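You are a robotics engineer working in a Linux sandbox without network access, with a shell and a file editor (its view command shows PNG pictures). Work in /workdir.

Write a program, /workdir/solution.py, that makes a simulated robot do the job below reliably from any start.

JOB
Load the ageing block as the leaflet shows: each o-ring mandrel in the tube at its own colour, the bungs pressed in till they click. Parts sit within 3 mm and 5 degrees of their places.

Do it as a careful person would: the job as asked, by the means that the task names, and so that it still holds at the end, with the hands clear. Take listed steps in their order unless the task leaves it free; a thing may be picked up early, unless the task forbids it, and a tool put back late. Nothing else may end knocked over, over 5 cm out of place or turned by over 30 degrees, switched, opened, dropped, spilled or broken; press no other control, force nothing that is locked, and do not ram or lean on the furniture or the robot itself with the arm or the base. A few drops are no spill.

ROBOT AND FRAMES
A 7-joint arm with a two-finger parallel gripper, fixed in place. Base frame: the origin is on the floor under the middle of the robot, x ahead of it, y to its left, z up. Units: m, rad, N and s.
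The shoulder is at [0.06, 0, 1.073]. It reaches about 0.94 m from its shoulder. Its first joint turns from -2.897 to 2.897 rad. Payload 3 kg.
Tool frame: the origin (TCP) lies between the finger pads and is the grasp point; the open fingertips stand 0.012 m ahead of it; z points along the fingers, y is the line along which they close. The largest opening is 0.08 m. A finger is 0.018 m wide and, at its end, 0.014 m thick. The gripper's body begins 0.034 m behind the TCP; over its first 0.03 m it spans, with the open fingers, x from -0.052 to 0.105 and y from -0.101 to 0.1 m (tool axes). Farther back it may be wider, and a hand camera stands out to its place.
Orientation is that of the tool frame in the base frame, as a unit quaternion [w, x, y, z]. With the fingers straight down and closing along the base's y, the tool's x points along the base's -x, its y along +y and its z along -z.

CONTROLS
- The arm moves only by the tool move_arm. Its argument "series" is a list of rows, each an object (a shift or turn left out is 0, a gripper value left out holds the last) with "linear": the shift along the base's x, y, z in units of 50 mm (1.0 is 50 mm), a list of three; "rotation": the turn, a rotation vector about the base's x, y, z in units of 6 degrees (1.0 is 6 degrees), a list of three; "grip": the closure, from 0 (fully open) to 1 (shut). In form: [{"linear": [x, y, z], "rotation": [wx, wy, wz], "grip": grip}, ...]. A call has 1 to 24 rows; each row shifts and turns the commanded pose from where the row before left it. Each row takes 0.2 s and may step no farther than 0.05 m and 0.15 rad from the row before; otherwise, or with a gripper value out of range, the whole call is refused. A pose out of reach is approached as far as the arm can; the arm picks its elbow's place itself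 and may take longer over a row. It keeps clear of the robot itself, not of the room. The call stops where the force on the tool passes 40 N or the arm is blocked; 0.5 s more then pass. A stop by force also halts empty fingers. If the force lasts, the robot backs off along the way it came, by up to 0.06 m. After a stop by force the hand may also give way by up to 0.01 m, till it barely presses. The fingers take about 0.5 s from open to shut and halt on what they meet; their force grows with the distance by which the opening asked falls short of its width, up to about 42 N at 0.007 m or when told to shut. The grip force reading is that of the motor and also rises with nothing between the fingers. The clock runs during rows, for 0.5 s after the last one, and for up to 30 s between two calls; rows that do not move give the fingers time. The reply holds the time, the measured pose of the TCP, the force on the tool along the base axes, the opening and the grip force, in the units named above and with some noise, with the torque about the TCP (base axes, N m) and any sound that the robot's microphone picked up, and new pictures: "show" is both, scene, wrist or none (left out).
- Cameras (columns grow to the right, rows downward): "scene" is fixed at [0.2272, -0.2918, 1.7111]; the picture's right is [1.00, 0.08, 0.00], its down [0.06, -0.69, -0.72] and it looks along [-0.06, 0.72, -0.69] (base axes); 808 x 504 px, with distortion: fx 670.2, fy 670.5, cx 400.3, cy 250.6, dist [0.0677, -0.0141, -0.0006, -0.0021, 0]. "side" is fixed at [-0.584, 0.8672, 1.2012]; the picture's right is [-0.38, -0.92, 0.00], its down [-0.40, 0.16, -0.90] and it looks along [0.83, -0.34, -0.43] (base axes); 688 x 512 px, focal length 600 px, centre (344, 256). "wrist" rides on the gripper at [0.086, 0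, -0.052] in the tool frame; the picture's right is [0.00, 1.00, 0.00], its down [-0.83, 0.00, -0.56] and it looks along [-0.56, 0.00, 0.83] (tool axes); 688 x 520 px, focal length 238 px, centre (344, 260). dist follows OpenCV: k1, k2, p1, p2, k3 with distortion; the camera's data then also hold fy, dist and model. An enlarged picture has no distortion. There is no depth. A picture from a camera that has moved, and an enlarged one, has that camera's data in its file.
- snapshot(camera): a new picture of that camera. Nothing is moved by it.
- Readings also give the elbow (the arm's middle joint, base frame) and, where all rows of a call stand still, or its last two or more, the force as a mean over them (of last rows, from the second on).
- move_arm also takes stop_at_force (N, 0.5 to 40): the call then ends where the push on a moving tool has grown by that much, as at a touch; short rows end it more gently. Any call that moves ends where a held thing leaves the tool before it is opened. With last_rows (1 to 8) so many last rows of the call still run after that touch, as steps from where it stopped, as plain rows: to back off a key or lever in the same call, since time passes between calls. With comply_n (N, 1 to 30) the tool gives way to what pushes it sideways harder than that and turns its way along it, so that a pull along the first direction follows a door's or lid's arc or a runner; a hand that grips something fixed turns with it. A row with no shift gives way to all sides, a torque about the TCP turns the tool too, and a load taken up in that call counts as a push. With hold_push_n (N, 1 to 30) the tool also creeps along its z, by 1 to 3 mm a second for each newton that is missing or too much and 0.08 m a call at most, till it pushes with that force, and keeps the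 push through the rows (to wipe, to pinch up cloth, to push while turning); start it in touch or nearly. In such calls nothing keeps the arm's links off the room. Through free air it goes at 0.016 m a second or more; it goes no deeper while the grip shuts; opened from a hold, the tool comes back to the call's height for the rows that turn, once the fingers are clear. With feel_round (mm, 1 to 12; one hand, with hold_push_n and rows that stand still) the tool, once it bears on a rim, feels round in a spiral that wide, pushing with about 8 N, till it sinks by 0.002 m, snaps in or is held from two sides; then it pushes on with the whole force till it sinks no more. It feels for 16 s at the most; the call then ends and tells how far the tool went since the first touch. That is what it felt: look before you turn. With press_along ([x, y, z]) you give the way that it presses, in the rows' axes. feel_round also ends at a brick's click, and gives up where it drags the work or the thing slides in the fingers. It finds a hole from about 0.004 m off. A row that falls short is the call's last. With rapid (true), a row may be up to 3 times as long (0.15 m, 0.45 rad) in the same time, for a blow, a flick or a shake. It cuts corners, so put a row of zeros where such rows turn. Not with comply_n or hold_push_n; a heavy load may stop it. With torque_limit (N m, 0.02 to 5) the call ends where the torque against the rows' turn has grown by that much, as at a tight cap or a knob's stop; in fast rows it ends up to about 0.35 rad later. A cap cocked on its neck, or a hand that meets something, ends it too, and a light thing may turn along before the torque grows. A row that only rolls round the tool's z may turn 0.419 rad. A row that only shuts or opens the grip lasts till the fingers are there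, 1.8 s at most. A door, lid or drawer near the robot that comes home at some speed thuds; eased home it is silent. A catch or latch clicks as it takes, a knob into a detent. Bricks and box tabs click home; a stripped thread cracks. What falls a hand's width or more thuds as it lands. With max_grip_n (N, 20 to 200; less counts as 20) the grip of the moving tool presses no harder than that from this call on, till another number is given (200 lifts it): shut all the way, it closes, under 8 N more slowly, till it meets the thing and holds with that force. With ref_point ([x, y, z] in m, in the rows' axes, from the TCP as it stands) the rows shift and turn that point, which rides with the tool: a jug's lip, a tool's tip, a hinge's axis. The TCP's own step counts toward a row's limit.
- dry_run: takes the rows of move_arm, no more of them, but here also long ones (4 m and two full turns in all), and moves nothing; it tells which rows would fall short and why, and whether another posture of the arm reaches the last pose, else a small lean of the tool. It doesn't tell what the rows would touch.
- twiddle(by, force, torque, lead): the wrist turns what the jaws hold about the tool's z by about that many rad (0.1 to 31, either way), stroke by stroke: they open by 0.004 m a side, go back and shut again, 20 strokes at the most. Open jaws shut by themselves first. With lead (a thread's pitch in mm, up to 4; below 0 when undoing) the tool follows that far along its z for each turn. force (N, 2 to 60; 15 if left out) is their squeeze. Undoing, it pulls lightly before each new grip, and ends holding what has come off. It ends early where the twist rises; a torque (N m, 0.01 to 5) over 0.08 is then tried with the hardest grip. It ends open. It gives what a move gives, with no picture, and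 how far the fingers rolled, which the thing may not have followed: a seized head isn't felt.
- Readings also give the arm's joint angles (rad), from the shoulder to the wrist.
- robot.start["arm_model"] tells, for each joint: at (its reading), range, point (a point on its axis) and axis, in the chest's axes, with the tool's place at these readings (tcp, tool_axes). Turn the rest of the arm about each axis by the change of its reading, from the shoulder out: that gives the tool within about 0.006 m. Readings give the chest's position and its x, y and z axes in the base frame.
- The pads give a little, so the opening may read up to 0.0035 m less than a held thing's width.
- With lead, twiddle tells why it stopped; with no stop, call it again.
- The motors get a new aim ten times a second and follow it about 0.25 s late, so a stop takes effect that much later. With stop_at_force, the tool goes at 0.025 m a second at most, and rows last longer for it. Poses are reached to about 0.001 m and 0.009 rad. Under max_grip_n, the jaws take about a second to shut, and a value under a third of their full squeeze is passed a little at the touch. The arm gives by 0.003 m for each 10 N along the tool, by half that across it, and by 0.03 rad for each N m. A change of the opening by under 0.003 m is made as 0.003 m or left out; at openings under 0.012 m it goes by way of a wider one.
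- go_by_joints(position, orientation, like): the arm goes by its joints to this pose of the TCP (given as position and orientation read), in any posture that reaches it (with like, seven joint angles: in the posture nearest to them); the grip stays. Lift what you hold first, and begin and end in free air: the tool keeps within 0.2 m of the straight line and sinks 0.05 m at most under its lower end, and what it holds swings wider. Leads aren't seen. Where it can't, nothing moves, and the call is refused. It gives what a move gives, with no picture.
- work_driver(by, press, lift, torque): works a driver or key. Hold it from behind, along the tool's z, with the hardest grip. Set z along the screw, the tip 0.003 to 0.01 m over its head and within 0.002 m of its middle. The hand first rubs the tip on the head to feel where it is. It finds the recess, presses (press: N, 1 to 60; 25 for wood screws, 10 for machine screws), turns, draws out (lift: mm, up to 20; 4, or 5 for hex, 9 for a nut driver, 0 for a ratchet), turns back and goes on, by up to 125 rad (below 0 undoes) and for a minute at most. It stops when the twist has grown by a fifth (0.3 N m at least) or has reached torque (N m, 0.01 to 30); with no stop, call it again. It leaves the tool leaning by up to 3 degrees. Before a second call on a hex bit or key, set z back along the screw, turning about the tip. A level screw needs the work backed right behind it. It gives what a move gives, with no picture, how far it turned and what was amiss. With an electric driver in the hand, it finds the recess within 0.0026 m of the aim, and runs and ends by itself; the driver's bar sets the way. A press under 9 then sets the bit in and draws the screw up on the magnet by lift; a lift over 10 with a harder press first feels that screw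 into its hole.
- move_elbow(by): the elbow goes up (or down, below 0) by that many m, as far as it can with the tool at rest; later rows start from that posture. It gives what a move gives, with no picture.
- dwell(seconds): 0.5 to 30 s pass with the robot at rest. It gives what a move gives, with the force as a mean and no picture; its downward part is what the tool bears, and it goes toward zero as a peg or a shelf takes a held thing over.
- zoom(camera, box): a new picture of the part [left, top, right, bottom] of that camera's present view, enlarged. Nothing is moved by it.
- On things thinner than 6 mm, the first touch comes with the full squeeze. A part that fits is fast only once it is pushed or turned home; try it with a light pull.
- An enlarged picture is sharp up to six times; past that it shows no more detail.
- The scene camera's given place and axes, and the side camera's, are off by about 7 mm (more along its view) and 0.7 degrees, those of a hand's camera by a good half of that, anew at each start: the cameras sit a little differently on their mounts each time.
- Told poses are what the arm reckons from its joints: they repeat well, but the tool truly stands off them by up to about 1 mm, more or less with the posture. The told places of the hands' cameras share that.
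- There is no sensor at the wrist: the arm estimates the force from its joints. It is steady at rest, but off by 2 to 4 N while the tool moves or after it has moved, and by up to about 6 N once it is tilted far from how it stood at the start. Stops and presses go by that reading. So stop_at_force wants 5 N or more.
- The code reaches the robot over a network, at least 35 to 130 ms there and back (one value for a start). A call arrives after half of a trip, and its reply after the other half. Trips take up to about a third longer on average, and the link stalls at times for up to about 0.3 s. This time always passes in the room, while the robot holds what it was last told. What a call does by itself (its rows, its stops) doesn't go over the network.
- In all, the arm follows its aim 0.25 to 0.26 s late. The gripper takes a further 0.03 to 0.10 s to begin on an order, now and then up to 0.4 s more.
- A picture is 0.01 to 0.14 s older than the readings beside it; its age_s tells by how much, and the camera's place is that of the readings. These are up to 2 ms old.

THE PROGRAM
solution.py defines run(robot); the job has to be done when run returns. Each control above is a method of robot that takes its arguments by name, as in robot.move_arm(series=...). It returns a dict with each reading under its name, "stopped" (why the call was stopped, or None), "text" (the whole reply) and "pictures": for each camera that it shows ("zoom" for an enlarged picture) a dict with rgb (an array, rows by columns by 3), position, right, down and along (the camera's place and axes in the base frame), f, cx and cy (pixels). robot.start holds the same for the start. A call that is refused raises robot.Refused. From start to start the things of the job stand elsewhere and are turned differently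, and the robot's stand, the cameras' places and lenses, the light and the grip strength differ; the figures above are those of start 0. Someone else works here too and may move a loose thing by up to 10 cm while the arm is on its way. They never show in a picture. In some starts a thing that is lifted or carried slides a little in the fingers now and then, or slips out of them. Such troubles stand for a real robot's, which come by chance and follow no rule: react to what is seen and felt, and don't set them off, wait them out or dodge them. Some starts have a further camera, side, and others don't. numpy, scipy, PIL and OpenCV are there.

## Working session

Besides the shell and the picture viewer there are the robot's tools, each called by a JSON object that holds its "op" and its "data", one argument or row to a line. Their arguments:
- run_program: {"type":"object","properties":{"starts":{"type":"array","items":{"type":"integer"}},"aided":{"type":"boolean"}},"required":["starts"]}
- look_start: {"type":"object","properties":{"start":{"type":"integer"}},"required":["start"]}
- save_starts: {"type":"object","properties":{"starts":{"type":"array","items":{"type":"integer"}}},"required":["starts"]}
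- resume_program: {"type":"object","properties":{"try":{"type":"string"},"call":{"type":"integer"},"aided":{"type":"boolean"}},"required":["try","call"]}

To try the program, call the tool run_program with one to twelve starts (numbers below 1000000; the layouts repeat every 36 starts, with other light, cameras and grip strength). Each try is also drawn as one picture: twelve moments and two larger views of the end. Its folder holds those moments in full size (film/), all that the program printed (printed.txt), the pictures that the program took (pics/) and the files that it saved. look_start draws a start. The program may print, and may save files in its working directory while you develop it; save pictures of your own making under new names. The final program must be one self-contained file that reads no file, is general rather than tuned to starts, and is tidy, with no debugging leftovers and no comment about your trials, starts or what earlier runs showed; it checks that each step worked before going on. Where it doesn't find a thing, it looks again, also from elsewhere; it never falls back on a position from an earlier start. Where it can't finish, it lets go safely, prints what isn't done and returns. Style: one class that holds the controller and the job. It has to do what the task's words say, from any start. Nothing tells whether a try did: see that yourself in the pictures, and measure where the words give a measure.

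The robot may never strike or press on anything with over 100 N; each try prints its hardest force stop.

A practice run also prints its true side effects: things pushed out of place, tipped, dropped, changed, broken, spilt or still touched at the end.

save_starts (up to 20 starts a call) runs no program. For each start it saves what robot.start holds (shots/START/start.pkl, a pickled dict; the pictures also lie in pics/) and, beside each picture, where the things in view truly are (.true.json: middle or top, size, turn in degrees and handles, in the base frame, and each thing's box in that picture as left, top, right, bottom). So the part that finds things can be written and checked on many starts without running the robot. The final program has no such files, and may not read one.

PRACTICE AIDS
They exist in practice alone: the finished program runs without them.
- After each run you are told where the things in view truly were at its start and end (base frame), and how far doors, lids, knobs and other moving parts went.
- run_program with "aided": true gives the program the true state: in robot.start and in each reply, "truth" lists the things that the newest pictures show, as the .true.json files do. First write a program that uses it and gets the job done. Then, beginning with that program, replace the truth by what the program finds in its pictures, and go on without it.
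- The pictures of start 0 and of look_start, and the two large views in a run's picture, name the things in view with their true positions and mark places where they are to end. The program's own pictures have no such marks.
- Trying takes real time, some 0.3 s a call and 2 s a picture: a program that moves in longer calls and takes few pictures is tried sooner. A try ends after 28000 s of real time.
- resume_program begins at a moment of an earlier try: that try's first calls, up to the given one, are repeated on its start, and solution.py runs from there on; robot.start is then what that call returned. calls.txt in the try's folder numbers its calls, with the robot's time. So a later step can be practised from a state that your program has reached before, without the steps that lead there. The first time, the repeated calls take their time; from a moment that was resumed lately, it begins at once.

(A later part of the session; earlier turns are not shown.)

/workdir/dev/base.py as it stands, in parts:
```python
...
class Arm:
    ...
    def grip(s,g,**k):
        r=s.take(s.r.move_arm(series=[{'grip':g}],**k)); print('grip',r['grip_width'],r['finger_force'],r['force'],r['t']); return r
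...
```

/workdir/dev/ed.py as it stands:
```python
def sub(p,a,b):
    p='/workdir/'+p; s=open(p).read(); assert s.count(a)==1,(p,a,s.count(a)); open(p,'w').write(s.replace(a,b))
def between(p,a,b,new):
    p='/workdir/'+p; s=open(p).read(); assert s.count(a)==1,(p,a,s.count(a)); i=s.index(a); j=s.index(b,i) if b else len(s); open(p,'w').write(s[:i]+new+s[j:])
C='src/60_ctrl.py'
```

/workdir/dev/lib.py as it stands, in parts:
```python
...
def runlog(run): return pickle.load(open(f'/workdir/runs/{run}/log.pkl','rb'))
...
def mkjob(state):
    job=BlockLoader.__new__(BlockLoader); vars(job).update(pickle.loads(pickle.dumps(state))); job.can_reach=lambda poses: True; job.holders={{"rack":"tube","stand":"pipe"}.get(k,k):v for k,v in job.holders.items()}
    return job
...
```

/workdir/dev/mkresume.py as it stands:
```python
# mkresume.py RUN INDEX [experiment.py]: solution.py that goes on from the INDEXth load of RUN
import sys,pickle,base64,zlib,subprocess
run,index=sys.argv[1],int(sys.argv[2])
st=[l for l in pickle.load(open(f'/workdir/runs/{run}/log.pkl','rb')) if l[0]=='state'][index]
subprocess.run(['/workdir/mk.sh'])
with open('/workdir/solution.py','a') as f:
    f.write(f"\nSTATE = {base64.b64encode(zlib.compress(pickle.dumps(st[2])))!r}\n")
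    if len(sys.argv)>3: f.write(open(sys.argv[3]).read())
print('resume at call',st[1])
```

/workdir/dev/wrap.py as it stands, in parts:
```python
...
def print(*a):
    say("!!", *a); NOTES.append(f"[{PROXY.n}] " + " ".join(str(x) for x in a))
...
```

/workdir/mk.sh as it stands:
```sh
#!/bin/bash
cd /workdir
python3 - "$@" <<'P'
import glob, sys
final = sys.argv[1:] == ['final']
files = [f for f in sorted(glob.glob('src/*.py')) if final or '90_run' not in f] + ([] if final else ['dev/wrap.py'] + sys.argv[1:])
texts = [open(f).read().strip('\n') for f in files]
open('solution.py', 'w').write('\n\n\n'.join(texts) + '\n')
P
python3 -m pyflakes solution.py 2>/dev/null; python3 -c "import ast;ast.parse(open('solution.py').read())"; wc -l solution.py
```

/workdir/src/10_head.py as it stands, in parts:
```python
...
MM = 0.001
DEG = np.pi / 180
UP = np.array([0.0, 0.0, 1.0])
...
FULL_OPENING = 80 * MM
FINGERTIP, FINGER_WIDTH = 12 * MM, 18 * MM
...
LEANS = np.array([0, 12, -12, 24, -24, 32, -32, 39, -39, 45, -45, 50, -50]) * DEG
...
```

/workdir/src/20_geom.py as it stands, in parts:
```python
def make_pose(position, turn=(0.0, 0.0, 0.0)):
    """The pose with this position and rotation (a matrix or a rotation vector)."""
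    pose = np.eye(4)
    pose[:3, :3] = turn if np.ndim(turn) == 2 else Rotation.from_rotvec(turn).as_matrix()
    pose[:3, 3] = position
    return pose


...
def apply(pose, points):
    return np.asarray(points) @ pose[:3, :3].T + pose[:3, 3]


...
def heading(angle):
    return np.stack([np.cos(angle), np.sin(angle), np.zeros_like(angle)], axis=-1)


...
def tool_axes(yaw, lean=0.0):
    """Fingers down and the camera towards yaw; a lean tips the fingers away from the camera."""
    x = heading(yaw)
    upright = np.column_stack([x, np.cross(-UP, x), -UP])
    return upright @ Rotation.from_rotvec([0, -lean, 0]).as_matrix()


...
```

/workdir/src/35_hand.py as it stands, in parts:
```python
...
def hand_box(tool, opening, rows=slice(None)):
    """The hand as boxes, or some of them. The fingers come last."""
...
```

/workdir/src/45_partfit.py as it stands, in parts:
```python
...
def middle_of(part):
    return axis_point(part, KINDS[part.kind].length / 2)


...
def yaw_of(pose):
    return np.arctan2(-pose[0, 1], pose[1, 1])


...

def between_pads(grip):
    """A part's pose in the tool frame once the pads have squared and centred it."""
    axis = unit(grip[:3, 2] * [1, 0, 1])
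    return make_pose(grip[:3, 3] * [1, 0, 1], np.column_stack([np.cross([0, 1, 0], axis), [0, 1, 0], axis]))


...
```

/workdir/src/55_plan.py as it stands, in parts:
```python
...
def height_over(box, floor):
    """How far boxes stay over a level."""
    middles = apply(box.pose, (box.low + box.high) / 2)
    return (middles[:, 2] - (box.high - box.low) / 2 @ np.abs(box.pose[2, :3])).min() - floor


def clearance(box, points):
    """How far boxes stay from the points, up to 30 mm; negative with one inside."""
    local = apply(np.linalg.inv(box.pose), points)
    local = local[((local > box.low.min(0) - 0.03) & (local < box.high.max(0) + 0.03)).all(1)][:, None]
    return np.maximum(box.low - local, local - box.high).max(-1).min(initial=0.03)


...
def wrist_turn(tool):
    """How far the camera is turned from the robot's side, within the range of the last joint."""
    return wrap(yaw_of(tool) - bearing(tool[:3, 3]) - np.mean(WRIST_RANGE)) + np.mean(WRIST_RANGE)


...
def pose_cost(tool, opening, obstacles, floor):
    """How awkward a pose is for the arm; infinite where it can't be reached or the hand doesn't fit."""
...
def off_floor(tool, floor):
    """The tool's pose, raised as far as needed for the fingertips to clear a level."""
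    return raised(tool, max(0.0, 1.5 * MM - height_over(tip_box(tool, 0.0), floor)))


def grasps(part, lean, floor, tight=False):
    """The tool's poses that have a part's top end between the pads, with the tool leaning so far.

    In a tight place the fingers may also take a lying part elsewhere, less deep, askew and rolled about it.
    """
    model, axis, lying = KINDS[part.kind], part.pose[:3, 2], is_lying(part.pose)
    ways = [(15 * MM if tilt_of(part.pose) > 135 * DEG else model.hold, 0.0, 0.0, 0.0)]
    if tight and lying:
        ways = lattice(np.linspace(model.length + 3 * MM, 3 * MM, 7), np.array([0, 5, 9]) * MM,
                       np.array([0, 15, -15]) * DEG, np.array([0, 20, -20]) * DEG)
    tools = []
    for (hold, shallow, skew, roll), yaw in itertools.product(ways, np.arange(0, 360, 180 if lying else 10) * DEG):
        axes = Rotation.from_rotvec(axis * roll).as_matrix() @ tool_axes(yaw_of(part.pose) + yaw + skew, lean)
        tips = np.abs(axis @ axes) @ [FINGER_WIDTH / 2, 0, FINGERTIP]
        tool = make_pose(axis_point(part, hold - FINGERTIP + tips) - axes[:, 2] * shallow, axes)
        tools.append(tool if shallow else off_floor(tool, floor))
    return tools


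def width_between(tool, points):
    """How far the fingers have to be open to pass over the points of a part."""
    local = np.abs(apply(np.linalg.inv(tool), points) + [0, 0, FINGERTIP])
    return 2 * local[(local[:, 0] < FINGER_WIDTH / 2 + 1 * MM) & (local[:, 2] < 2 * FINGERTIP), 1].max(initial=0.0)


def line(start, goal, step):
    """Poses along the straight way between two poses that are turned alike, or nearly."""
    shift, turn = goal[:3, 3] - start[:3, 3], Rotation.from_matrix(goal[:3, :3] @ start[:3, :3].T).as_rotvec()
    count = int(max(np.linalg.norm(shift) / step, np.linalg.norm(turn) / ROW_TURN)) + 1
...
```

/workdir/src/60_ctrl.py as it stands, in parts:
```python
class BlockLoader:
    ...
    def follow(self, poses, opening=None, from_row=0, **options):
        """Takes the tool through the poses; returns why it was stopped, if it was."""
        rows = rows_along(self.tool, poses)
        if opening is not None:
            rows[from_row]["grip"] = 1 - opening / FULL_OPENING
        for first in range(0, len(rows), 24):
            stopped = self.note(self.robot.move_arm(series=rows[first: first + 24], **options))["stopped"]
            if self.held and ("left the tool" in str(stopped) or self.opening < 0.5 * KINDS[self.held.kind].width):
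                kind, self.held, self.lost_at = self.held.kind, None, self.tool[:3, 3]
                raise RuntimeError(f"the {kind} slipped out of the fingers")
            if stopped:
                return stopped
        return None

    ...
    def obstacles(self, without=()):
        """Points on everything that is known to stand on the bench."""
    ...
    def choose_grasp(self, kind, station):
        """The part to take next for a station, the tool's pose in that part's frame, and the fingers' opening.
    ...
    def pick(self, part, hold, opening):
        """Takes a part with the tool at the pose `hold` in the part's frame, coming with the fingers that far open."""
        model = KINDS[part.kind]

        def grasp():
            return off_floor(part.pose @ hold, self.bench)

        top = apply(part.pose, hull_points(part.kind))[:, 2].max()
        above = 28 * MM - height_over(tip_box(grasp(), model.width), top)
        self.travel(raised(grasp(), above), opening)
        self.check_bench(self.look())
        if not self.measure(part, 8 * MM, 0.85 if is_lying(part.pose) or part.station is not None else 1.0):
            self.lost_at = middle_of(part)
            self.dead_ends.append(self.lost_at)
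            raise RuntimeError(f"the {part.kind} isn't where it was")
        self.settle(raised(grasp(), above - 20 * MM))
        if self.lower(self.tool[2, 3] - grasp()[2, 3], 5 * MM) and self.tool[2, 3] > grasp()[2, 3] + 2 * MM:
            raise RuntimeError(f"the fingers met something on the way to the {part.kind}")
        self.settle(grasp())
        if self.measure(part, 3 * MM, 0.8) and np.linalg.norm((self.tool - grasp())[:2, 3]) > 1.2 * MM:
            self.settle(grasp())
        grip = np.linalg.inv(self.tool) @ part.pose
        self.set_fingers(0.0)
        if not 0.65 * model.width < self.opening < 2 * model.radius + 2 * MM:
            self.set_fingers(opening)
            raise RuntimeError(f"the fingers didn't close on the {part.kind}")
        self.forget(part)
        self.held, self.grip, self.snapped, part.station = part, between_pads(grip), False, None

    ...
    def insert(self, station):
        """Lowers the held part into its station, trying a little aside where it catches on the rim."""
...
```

```bash
cd /workdir; grep -n "def between_pads" src/*.py; python3 - <<'E'
import sys; sys.path.insert(0,'dev')
from ed import *
import glob
P=[f for f in glob.glob('src/*.py') if 'def between_pads' in open(f).read()][0]
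sub(P,'''    """A part's pose in the tool frame once the pads have squared and centred it."""
''','''    """A part's pose in the tool frame once the pads have squared and centred it, unless they hold it by its ends."""
    if abs(grip[1, 2]) > 0.9:
        return grip
''')
sub('src/55_plan.py','''    In a tight place the fingers may also take a lying part elsewhere, less deep, askew and rolled about it.
''','''    In a tight place the fingers may also take a lying part elsewhere, less deep, askew, rolled or by its two ends.
''')
sub('src/55_plan.py','''        tools.append(tool if shallow else off_floor(tool, floor))
    return tools
''','''        tools.append(tool if shallow else off_floor(tool, floor))
    return tools + (end_grasps(part, lean, floor) if tight and lying else [])


def end_grasps(part, lean, floor):
    """The tool's poses that have a lying part's two ends between the fingertips."""
    tools = []
    for side, aside in itertools.product((-90 * DEG, 90 * DEG), np.array([0, 4, -4]) * MM):
        yaw = yaw_of(part.pose) + side
        axes, tips = tool_axes(yaw, lean), middle_of(part) + heading(yaw) * aside - UP * 8 * MM
        tools.append(off_floor(make_pose(tips - axes[:, 2] * FINGERTIP, axes), floor))
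    return tools
''')
sub(C,'''        if not 0.65 * model.width < self.opening < 2 * model.radius + 2 * MM:''','''        if not 0.65 * model.width < self.opening < max(2 * model.radius + 2 * MM, opening - 3 * MM):''')
sub(C,'''rows[from_row]["grip"] = 1 - opening / FULL_OPENING''','''rows[from_row]["grip"] = max(0.0, 1 - opening / FULL_OPENING)''')
E
./mk.sh; sed -n 1,6p dev/lib.py; cat > dev/t44.py <<'E'
import sys; sys.path.insert(0,'dev')
from lib import *
import time
log=runlog('041_start150')
st=[l for l in log if l[0]=='state']
for i,l in enumerate(st): print(i,l[1],l[3:],end='; ')
S=[l for l in st if l[3:]==('pipe',3,0)][0]
job=mkjob(S[2]); print()
part=[p for p in job.parts if p.station is None][0]
print(part.pose.round(3), apply(np.linalg.inv(job.block), middle_of(part))*1e3)
obs=job.obstacles([part])
for lean in LEANS:
    print(round(lean/DEG), [(round(pose_cost(t,0.067,obs,job.bench),1), round(wrist_turn(t)/DEG)) for t in end_grasps(part,lean,job.bench)])
t=time.time(); p,hold,op=job.choose_grasp('pipe',3); print(time.time()-t, op, (p.pose@hold).round(3))
E
python3 dev/t44.py
```

```text
src/45_partfit.py:190:def between_pads(grip):
2021 solution.py
import glob,sys,pickle
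sys.path.insert(0,'/workdir'); sys.path.insert(0,'/workdir/dev')
for _f in sorted(glob.glob('/workdir/src/*.py')): exec(compile(open(_f).read(),_f,'exec'))
from mont import mont
from lay import truth
np.set_printoptions(precision=3,suppress=True,linewidth=160)
0 26 ('tube', 0, 0); 1 48 ('tube', 1, 0); 2 60 ('tube', 1, 1); 3 108 ('tube', 2, 0); 4 120 ('tube', 2, 1); 5 165 ('tube', 3, 0); 6 187 ('mandrel', 0, 0); 7 209 ('mandrel', 1, 0); 8 232 ('mandrel', 2, 0); 9 255 ('mandrel', 3, 0); 10 278 ('bung', 0, 0); 11 305 ('bung', 1, 0); 12 341 ('bung', 2, 0); 13 368 ('bung', 3, 0); 14 399 ('pipe', 0, 0); 15 412 ('pipe', 0, 1); 16 457 ('pipe', 1, 0); 17 477 ('pipe', 2, 0); 18 488 ('pipe', 2, 1); 19 540 ('pipe', 3, 0); 20 540 ('pipe', 3, 1); 21 564 ('pipe', 3, 2); 22 590 ('pipe', 3, 3); 23 614 ('pipe', 3, 4); 24 638 ('pipe', 3, 5); 25 662 ('pipe', 3, 6); 
[[ 0.018 -0.577 -0.817  0.575]
 [-0.012 -0.817  0.576  0.37 ]
 [-1.    -0.    -0.021  0.737]
 [ 0.     0.     0.     1.   ]] [  6.376  48.222 -48.179]
0 [(inf, 196), (inf, 196), (inf, 197), (inf, 16), (inf, 17), (inf, 16)]
12 [(inf, 196), (inf, 196), (inf, 197), (inf, 17), (inf, 17), (inf, 16)]
-12 [(inf, 197), (inf, 196), (inf, 197), (inf, 16), (inf, 17), (inf, 16)]
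24 [(inf, 196), (inf, 196), (inf, 196), (inf, 17), (np.float64(3.9), 17), (inf, 16)]
-24 [(inf, 197), (inf, 196), (inf, 197), (inf, 16), (inf, 16), (inf, 16)]
32 [(inf, 196), (inf, 196), (inf, 196), (inf, 17), (inf, 17), (inf, 17)]
-32 [(inf, 197), (inf, 197), (inf, 197), (inf, 16), (inf, 16), (inf, 16)]
39 [(inf, 196), (inf, 196), (inf, 196), (inf, 17), (inf, 17), (inf, 17)]
-39 [(inf, 197), (inf, 197), (inf, 197), (inf, 16), (inf, 16), (inf, 16)]
45 [(inf, 196), (inf, 196), (inf, 196), (inf, 17), (inf, 17), (inf, 17)]
-45 [(inf, 197), (inf, 197), (inf, 197), (inf, 16), (inf, 16), (inf, 16)]
50 [(inf, 196), (inf, 196), (inf, 196), (inf, 17), (inf, 17), (inf, 17)]
-50 [(inf, 197), (inf, 197), (inf, 197), (inf, 16), (inf, 16), (inf, 16)]
14.659810781478882 0.06716147284503887 [[-0.527 -0.817  0.235  0.545]
 [-0.746  0.577  0.332  0.38 ]
 [-0.407  0.    -0.914  0.746]
 [ 0.     0.     0.     1.   ]]
```

```bash
cd /workdir; cat >> dev/t44.py <<'E'
for lean in (12,18,24,27,30):
    t=end_grasps(part,lean*DEG,job.bench)[3]
    print(lean,[round(clearance(hand_box(t,0.067,[i]),obs)*1e3) for i in range(12)], 'floor',[round(height_over(hand_box(t,0.067,[i]),job.bench)*1e3) for i in (0,3,4,10)])
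E
python3 dev/t44.py | tail -5
```

```text
12 [-3, 5, -7, 30, 30, -16, 2, 7, 2, 6, 0, 4] floor [44, 30, 66, 1]
18 [0, 13, -2, 30, 30, -3, 5, 9, 4, 8, 0, 4] floor [41, 18, 57, 1]
24 [3, 19, 0, 30, 30, 7, 7, 11, 5, 9, 1, 4] floor [38, 5, 48, 1]
27 [5, 22, 2, 30, 30, 12, 7, 12, 5, 9, 2, 4] floor [37, -1, 43, 1]
30 [7, 25, 5, 30, 30, 17, 8, 12, 6, 9, 3, 5] floor [35, -7, 38, 1]
```

```bash
cd /workdir; python3 - <<'E'
import sys; sys.path.insert(0,'dev')
from ed import *
sub('src/55_plan.py','np.array([0, 4, -4]) * MM):\n        yaw','np.array([0, 3, 5]) * MM * np.sign(lean)):\n        yaw')
E
python3 dev/mkresume.py 041_start150 19; sed -n '538,543p' runs/041_start150/calls.txt
```

```text
2021 solution.py
resume at call 540
538 817.9 s move_arm
539 819.9 s move_arm
540 820.0 s zoom
541 835.5 s move_arm
542 835.5 s snapshot
543 835.7 s zoom
```

{"op": "resume_program", "data": {
  "try": "runs/041_start150",
  "call": 540
}}

```text
start 150: the program ran to its end; ended at 986 s after 98 calls; force stops 0; side effects: none; picture: runs/042_start150/film.png
truly, at the start (base frame, m): ageing block middle [0.581, 0.424, 0.757], turned 148.0 degrees; ageing tube middle [0.264, 0.487, 0.772], turned -85.0 degrees; ageing tube middle [0.215, 0.43, 0.772], turned 13.0 degrees; ageing tube middle [0.285, 0.711, 0.772], turned 167.0 degrees; ageing tube middle [0.373, 0.648, 0.776], turned 63.0 degrees; o-ring mandrel middle [0.696, 0.248, 0.762], turned 74.0 degrees; o-ring mandrel middle [0.65, 0.207, 0.762], turned 106.0 degrees; o-ring mandrel middle [0.646, 0.104, 0.762], turned 54.0 degrees; o-ring mandrel middle [0.631, 0.012, 0.762], turned -101.0 degrees; vent pipe middle [0.51, 0.19, 0.766], turned 61.0 degrees; vent pipe middle [0.55, 0.167,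 0.766], turned 61.0 degrees; vent pipe middle [0.533, 0.23, 0.766], turned 61.0 degrees; vent pipe middle [0.573, 0.207, 0.766], turned 61.0 degrees; bored bung middle [0.318, 0.382, 0.742], turned -28.0 degrees; bored bung middle [0.436, 0.54, 0.742], turned -175.0 degrees; bored bung middle [0.427, 0.351, 0.742], turned -144.0 degrees
truly, at the end (base frame, m): ageing block middle [0.581, 0.424, 0.757], turned 148.0 degrees; ageing tube middle [0.552, 0.431, 0.787], turned -108.0 degrees; ageing tube middle [0.648, 0.371, 0.787], turned 21.0 degrees; ageing tube middle [0.6, 0.401, 0.787], turned -79.0 degrees; ageing tube middle [0.503, 0.462, 0.787], turned 116.0 degrees; o-ring mandrel middle [0.649, 0.37, 0.781], turned -145.0 degrees; o-ring mandrel middle [0.6, 0.402, 0.781], turned -53.0 degrees; o-ring mandrel middle [0.552, 0.432, 0.781], turned 119.0 degrees; o-ring mandrel middle [0.502, 0.463, 0.781], turned 4.0 degrees; vent pipe middle [0.6, 0.401, 0.856], turned 164.0 degrees; vent pipe middle [0.649, 0.371, 0.856], turned 55.0 degrees; vent pipe middle [0.552, 0.431, 0.856], turned 46.0 degrees; vent pipe middle [0.503, 0.463, 0.856], turned 112.0 degrees; bored bung middle [0.6, 0.401, 0.83], turned 101.0 degrees; bored bung middle [0.503, 0.462, 0.83], turned 26.0 degrees; bored bung middle [0.648, 0.371, 0.83], turned -69.0 degrees
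[30] Setback: the pipe slipped out of the fingers.
loaded 16 clicked 4 calls 96 real 155
```

```bash
cd /workdir; cat runs/042_start150/detail.txt | cut -c1-190; grep "^#\(1[0-9]\|2[0-9]\|30\) move_arm" runs/042_start150/texts.txt | sed 's/| joint angles.*//' | cut -c1-260
```

```text
pipe 3 tilt 91 call 1 t 0: at [575. 370. 737.] turn 17 lean 24 hold [-9. 10. 31.] open 67 plan s 17.7
   pipe#4 0.61 dfoot [-0.8  0.  -0.1] dtop [0.6 1.8 0.1]
   pipe#8 0.49 dfoot [-1.3 -0.6 -0.3] dtop [-5.2 -6.4 -0.2]
put down call 10
   held#13 0.51 dfoot [0.1 0.1 0.2] dtop [-0.7  0.1 -1.6]
   held#13 0.59 dfoot [0.2 1.2 0.5] dtop [-1.5  1.2 -3.5]
   held#13 0.59 dfoot [0.2 1.2 0.5] dtop [-1.5  1.2 -3.5]
   rest [230.6 404.1 738.3] tilt 93
pipe 3 tilt 93 call 18 t 857.5: at [231. 404. 738.] turn 48 lean -45 hold [-11.   0.  54.] open 24 plan s 0.3
   elbow [ 1.9  0.7 -0.5  2.  -0.2  1.2 -0.6] -> [ 1.8  0.7 -0.4  2.  -0.3  1.2 -0.5]
   pipe#23 0.60 dfoot [-9.2 -5.2 -0. ] dtop [-7.5 -4.2 -0. ]
   pipe#27 0.68 dfoot [-0.4  0.1  0.1] dtop [-1.2 -0.3 -0.1]
   STOP 30 stopped in row 4: the held thing left the tool; the commanded pose is now the measured one
!! Setback: the pipe slipped out of the fingers.
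   elbow [ 1.4  0.5 -0.6  1.9  0.4  0.8 -0.3] -> [ 1.2  0.5 -0.5  1.9  0.3  0.8 -0.2]
   block#33 0.94 d [ 0.1 -0.1  0. ]
   pipe#34 0.12 dfoot [-2.5  2.7  2.1] dtop [-2.5  2.7  2.1]
   not seated pipe 3
   block#36 0.97 d [-0.  -0.4  0. ]
   pipe#37 0.10 dfoot [0.5 0.8 1. ] dtop [0.5 0.8 1. ]
   not seated pipe 3
   elbow [ 1.4  0.5 -0.7  1.9  0.3  0.8  0.9] -> [ 1.3  0.5 -0.5  1.9  0.2  0.8  1. ]
   block#41 0.95 d [0.1 0.5 0. ]
   pipe#42 0.21 dfoot [-1.6 -2.8  0.1] dtop [-1.6 -2.8  0.1]
   not seated pipe 3
   elbow [ 1.6 -0.3 -0.4  2.5 -0.1  1.   0.1] -> [ 1.6 -0.3 -0.4  2.5 -0.1  1.   0.1]
   elbow [ 1.3 -0.3 -0.6  2.5 -0.2  1.   0.2] -> [ 0.9 -0.3 -0.2  2.5 -0.1  1.   0.1]
   elbow [ 0.6 -0.3 -0.5  2.5 -0.2  1.   0.1] -> [ 0.6 -0.3 -0.5  2.5 -0.2  1.   0.1]
   elbow [ 0.6  0.6 -0.4  1.4  0.2  1.2 -0.1] -> [ 0.3  0.5 -0.1  1.4  0.   1.2 -0. ]
   block#56 0.94 d [-0.  -0.1  0. ]
bench ['tube', 'pipe']  call 58
   lead pipe 0.39 [536.3 595.8 736.7] tilt 93 yaw -40
   lead pipe 0.38 [543.8 588.3 738.8] tilt 82 yaw 144
   lead pipe 0.37 [545.3 588.3 736.7] tilt 93 yaw 136
   lead pipe 0.37 [536.3 594.3 738.8] tilt 82 yaw -44
inspect [195.9 446.5 729.9] missing [('pipe', None)]
   elbow [ 1.1 -0.4  0.5  2.5  0.2  1.  -0.2] -> [ 1.1 -0.4  0.5  2.5  0.2  1.  -0.2]
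   found pipe None 0.75 [191.5 451.2 736.2] tilt 89 yaw 119
   -> True calls 58 67 s 21
pipe 3 tilt 89 call 68 t 936.4: at [206. 424. 736.] turn 43 lean -45 hold [-9. -0. 55.] open 24 plan s 4.3
   elbow [ 1.1  0.7  0.4  1.9 -0.7  1.4 -0.2] -> [ 1.3  0.7  0.2  1.9 -0.6  1.3 -0.2]
   pipe#73 0.64 dfoot [-1.6 -1.6  0.1] dtop [ 0.1 -0.7  0. ]
   pipe#81 0.66 dfoot [0.8 0.2 0.2] dtop [-1.  -0.7 -0.1]
   elbow [ 0.4  0.4  0.5  2.3  0.4 -0.4 -0.5] -> [ 0.4  0.4  0.5  2.3  0.4 -0.4 -0.5]
   block#87 0.84 d [-0.2 -0.6  0. ]
   held#88 0.64 dfoot [ 1.4  0.3 -1.3] dtop [0.  0.3 0.1]
   held#88 0.66 dfoot [ 1.3  0.4 -1. ] dtop [0.  0.4 0.3]
   held#88 0.66 dfoot [ 1.2  0.4 -0.8] dtop [0.3 0.4 0.2]
   bung#88 0.86 dfoot [-0.7  0.  -0.1] dtop [-0.7  0.  -0.1]
   held#90 0.68 dfoot [-1.1 -0.   1.1] dtop [ 0.3 -0.  -0.3]
   held#90 0.68 dfoot [-1. -0.  1.] dtop [ 0.4 -0.  -0.3]
   held#90 0.68 dfoot [-0.9 -0.   1. ] dtop [ 0.4 -0.  -0.3]
   in: turn 4 foot-seat [0.1 1.2 0.2] w 0.0065
   pipe#95 0.80 dfoot [ 1.2  2.3 -0.3] dtop [ 1.2  2.3 -0.3]
[30] Setback: the pipe slipped out of the fingers.
#10 move_arm {'series': 1} t=843.2 | position=[0.5417, 0.3761, 0.7458] | force=[1.5, -0.9, -2.2] | mean force=[1.47, -0.68, -2.18] | grip_width=0.061 | finger_force=41.4 
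#12 move_arm {'series': 21} t=848.3 | position=[0.2063, 0.4258, 0.7879] | force=[0.1, -1.2, -0.3] | mean force=[0.28, -0.72, -0.48] | grip_width=0.0606 | finger_force=41.8 
#14 move_arm {'series': 4} t=850.3 | position=[0.2067, 0.426, 0.7726] | force=[1.1, 0.7, -1.4] | mean force=[0.7, 1.11, -0.5] | grip_width=0.0606 | finger_force=41.4 
#15 move_arm {'series': 11, 'stop_at_force': 8} t=853.1 | position=[0.2069, 0.4259, 0.7473] | force=[1.0, 1.0, -1.6] | grip_width=0.0606 | finger_force=41.2 
#16 move_arm {'series': 1} t=854.1 | position=[0.2067, 0.4259, 0.7469] | force=[0.7, 0.9, -1.0] | mean force=[0.54, 1.09, -1.23] | grip_width=0.0768 | finger_force=0.1 
#17 move_arm {'series': 10} t=857.5 | position=[0.2066, 0.4255, 0.8387] | force=[1.3, 0.1, -1.9] | mean force=[1.33, 0.41, -1.77] | grip_width=0.0768 | finger_force=0.1 
#19 move_arm {'series': 24} t=863.1 | position=[0.2033, 0.4508, 0.7872] | force=[0.7, -0.3, -1.1] | grip_width=0.0238 | finger_force=0.0 
#20 move_arm {'series': 1} t=863.8 | position=[0.2034, 0.4508, 0.7874] | force=[0.7, -0.3, -1.3] | mean force=[0.66, -0.35, -1.17] | grip_width=0.0238 | finger_force=0.0 
#24 move_arm {'series': 5} t=866.8 | position=[0.1954, 0.4475, 0.7675] | force=[0.4, 0.4, -2.4] | mean force=[0.22, 0.33, -2.32] | grip_width=0.0238 | finger_force=0.0 
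#25 move_arm {'series': 5, 'stop_at_force': 8} t=868.4 | position=[0.1952, 0.4474, 0.7453] | force=[0.1, -2.0, -1.2] | grip_width=0.0238 | finger_force=0.1 
#26 move_arm {'series': 3} t=869.6 | position=[0.1954, 0.4465, 0.7466] | force=[0.2, -1.3, -1.1] | mean force=[0.2, -1.22, -1.09] | grip_width=0.0238 | finger_force=0.1 
#28 move_arm {'series': 1} t=870.9 | position=[0.1955, 0.4465, 0.7466] | force=[0.4, -1.2, -0.9] | mean force=[0.32, -1.19, -1.04] | grip_width=0.0067 | finger_force=42.2 
#30 move_arm {'series': 24} stopped=stopped in row 4: the held thing left the tool; the commanded pose is now the measured one | t=872.3 | position=[0.1959, 0.4465, 0.8263] | force=[2.7, -1.9, -1.1] | grip_width=0.0 | finger_force=33.0 
```

```bash
cd /workdir; ./mk.sh final; python3 dev/lint.py; cp solution.py final_v2.py; ./mk.sh
```

```text
1890 solution.py
unused in free_hand {'attempt'}
once: ['__init__']
self undefined set() self unused set()
long [] blank3 0
2021 solution.py
```

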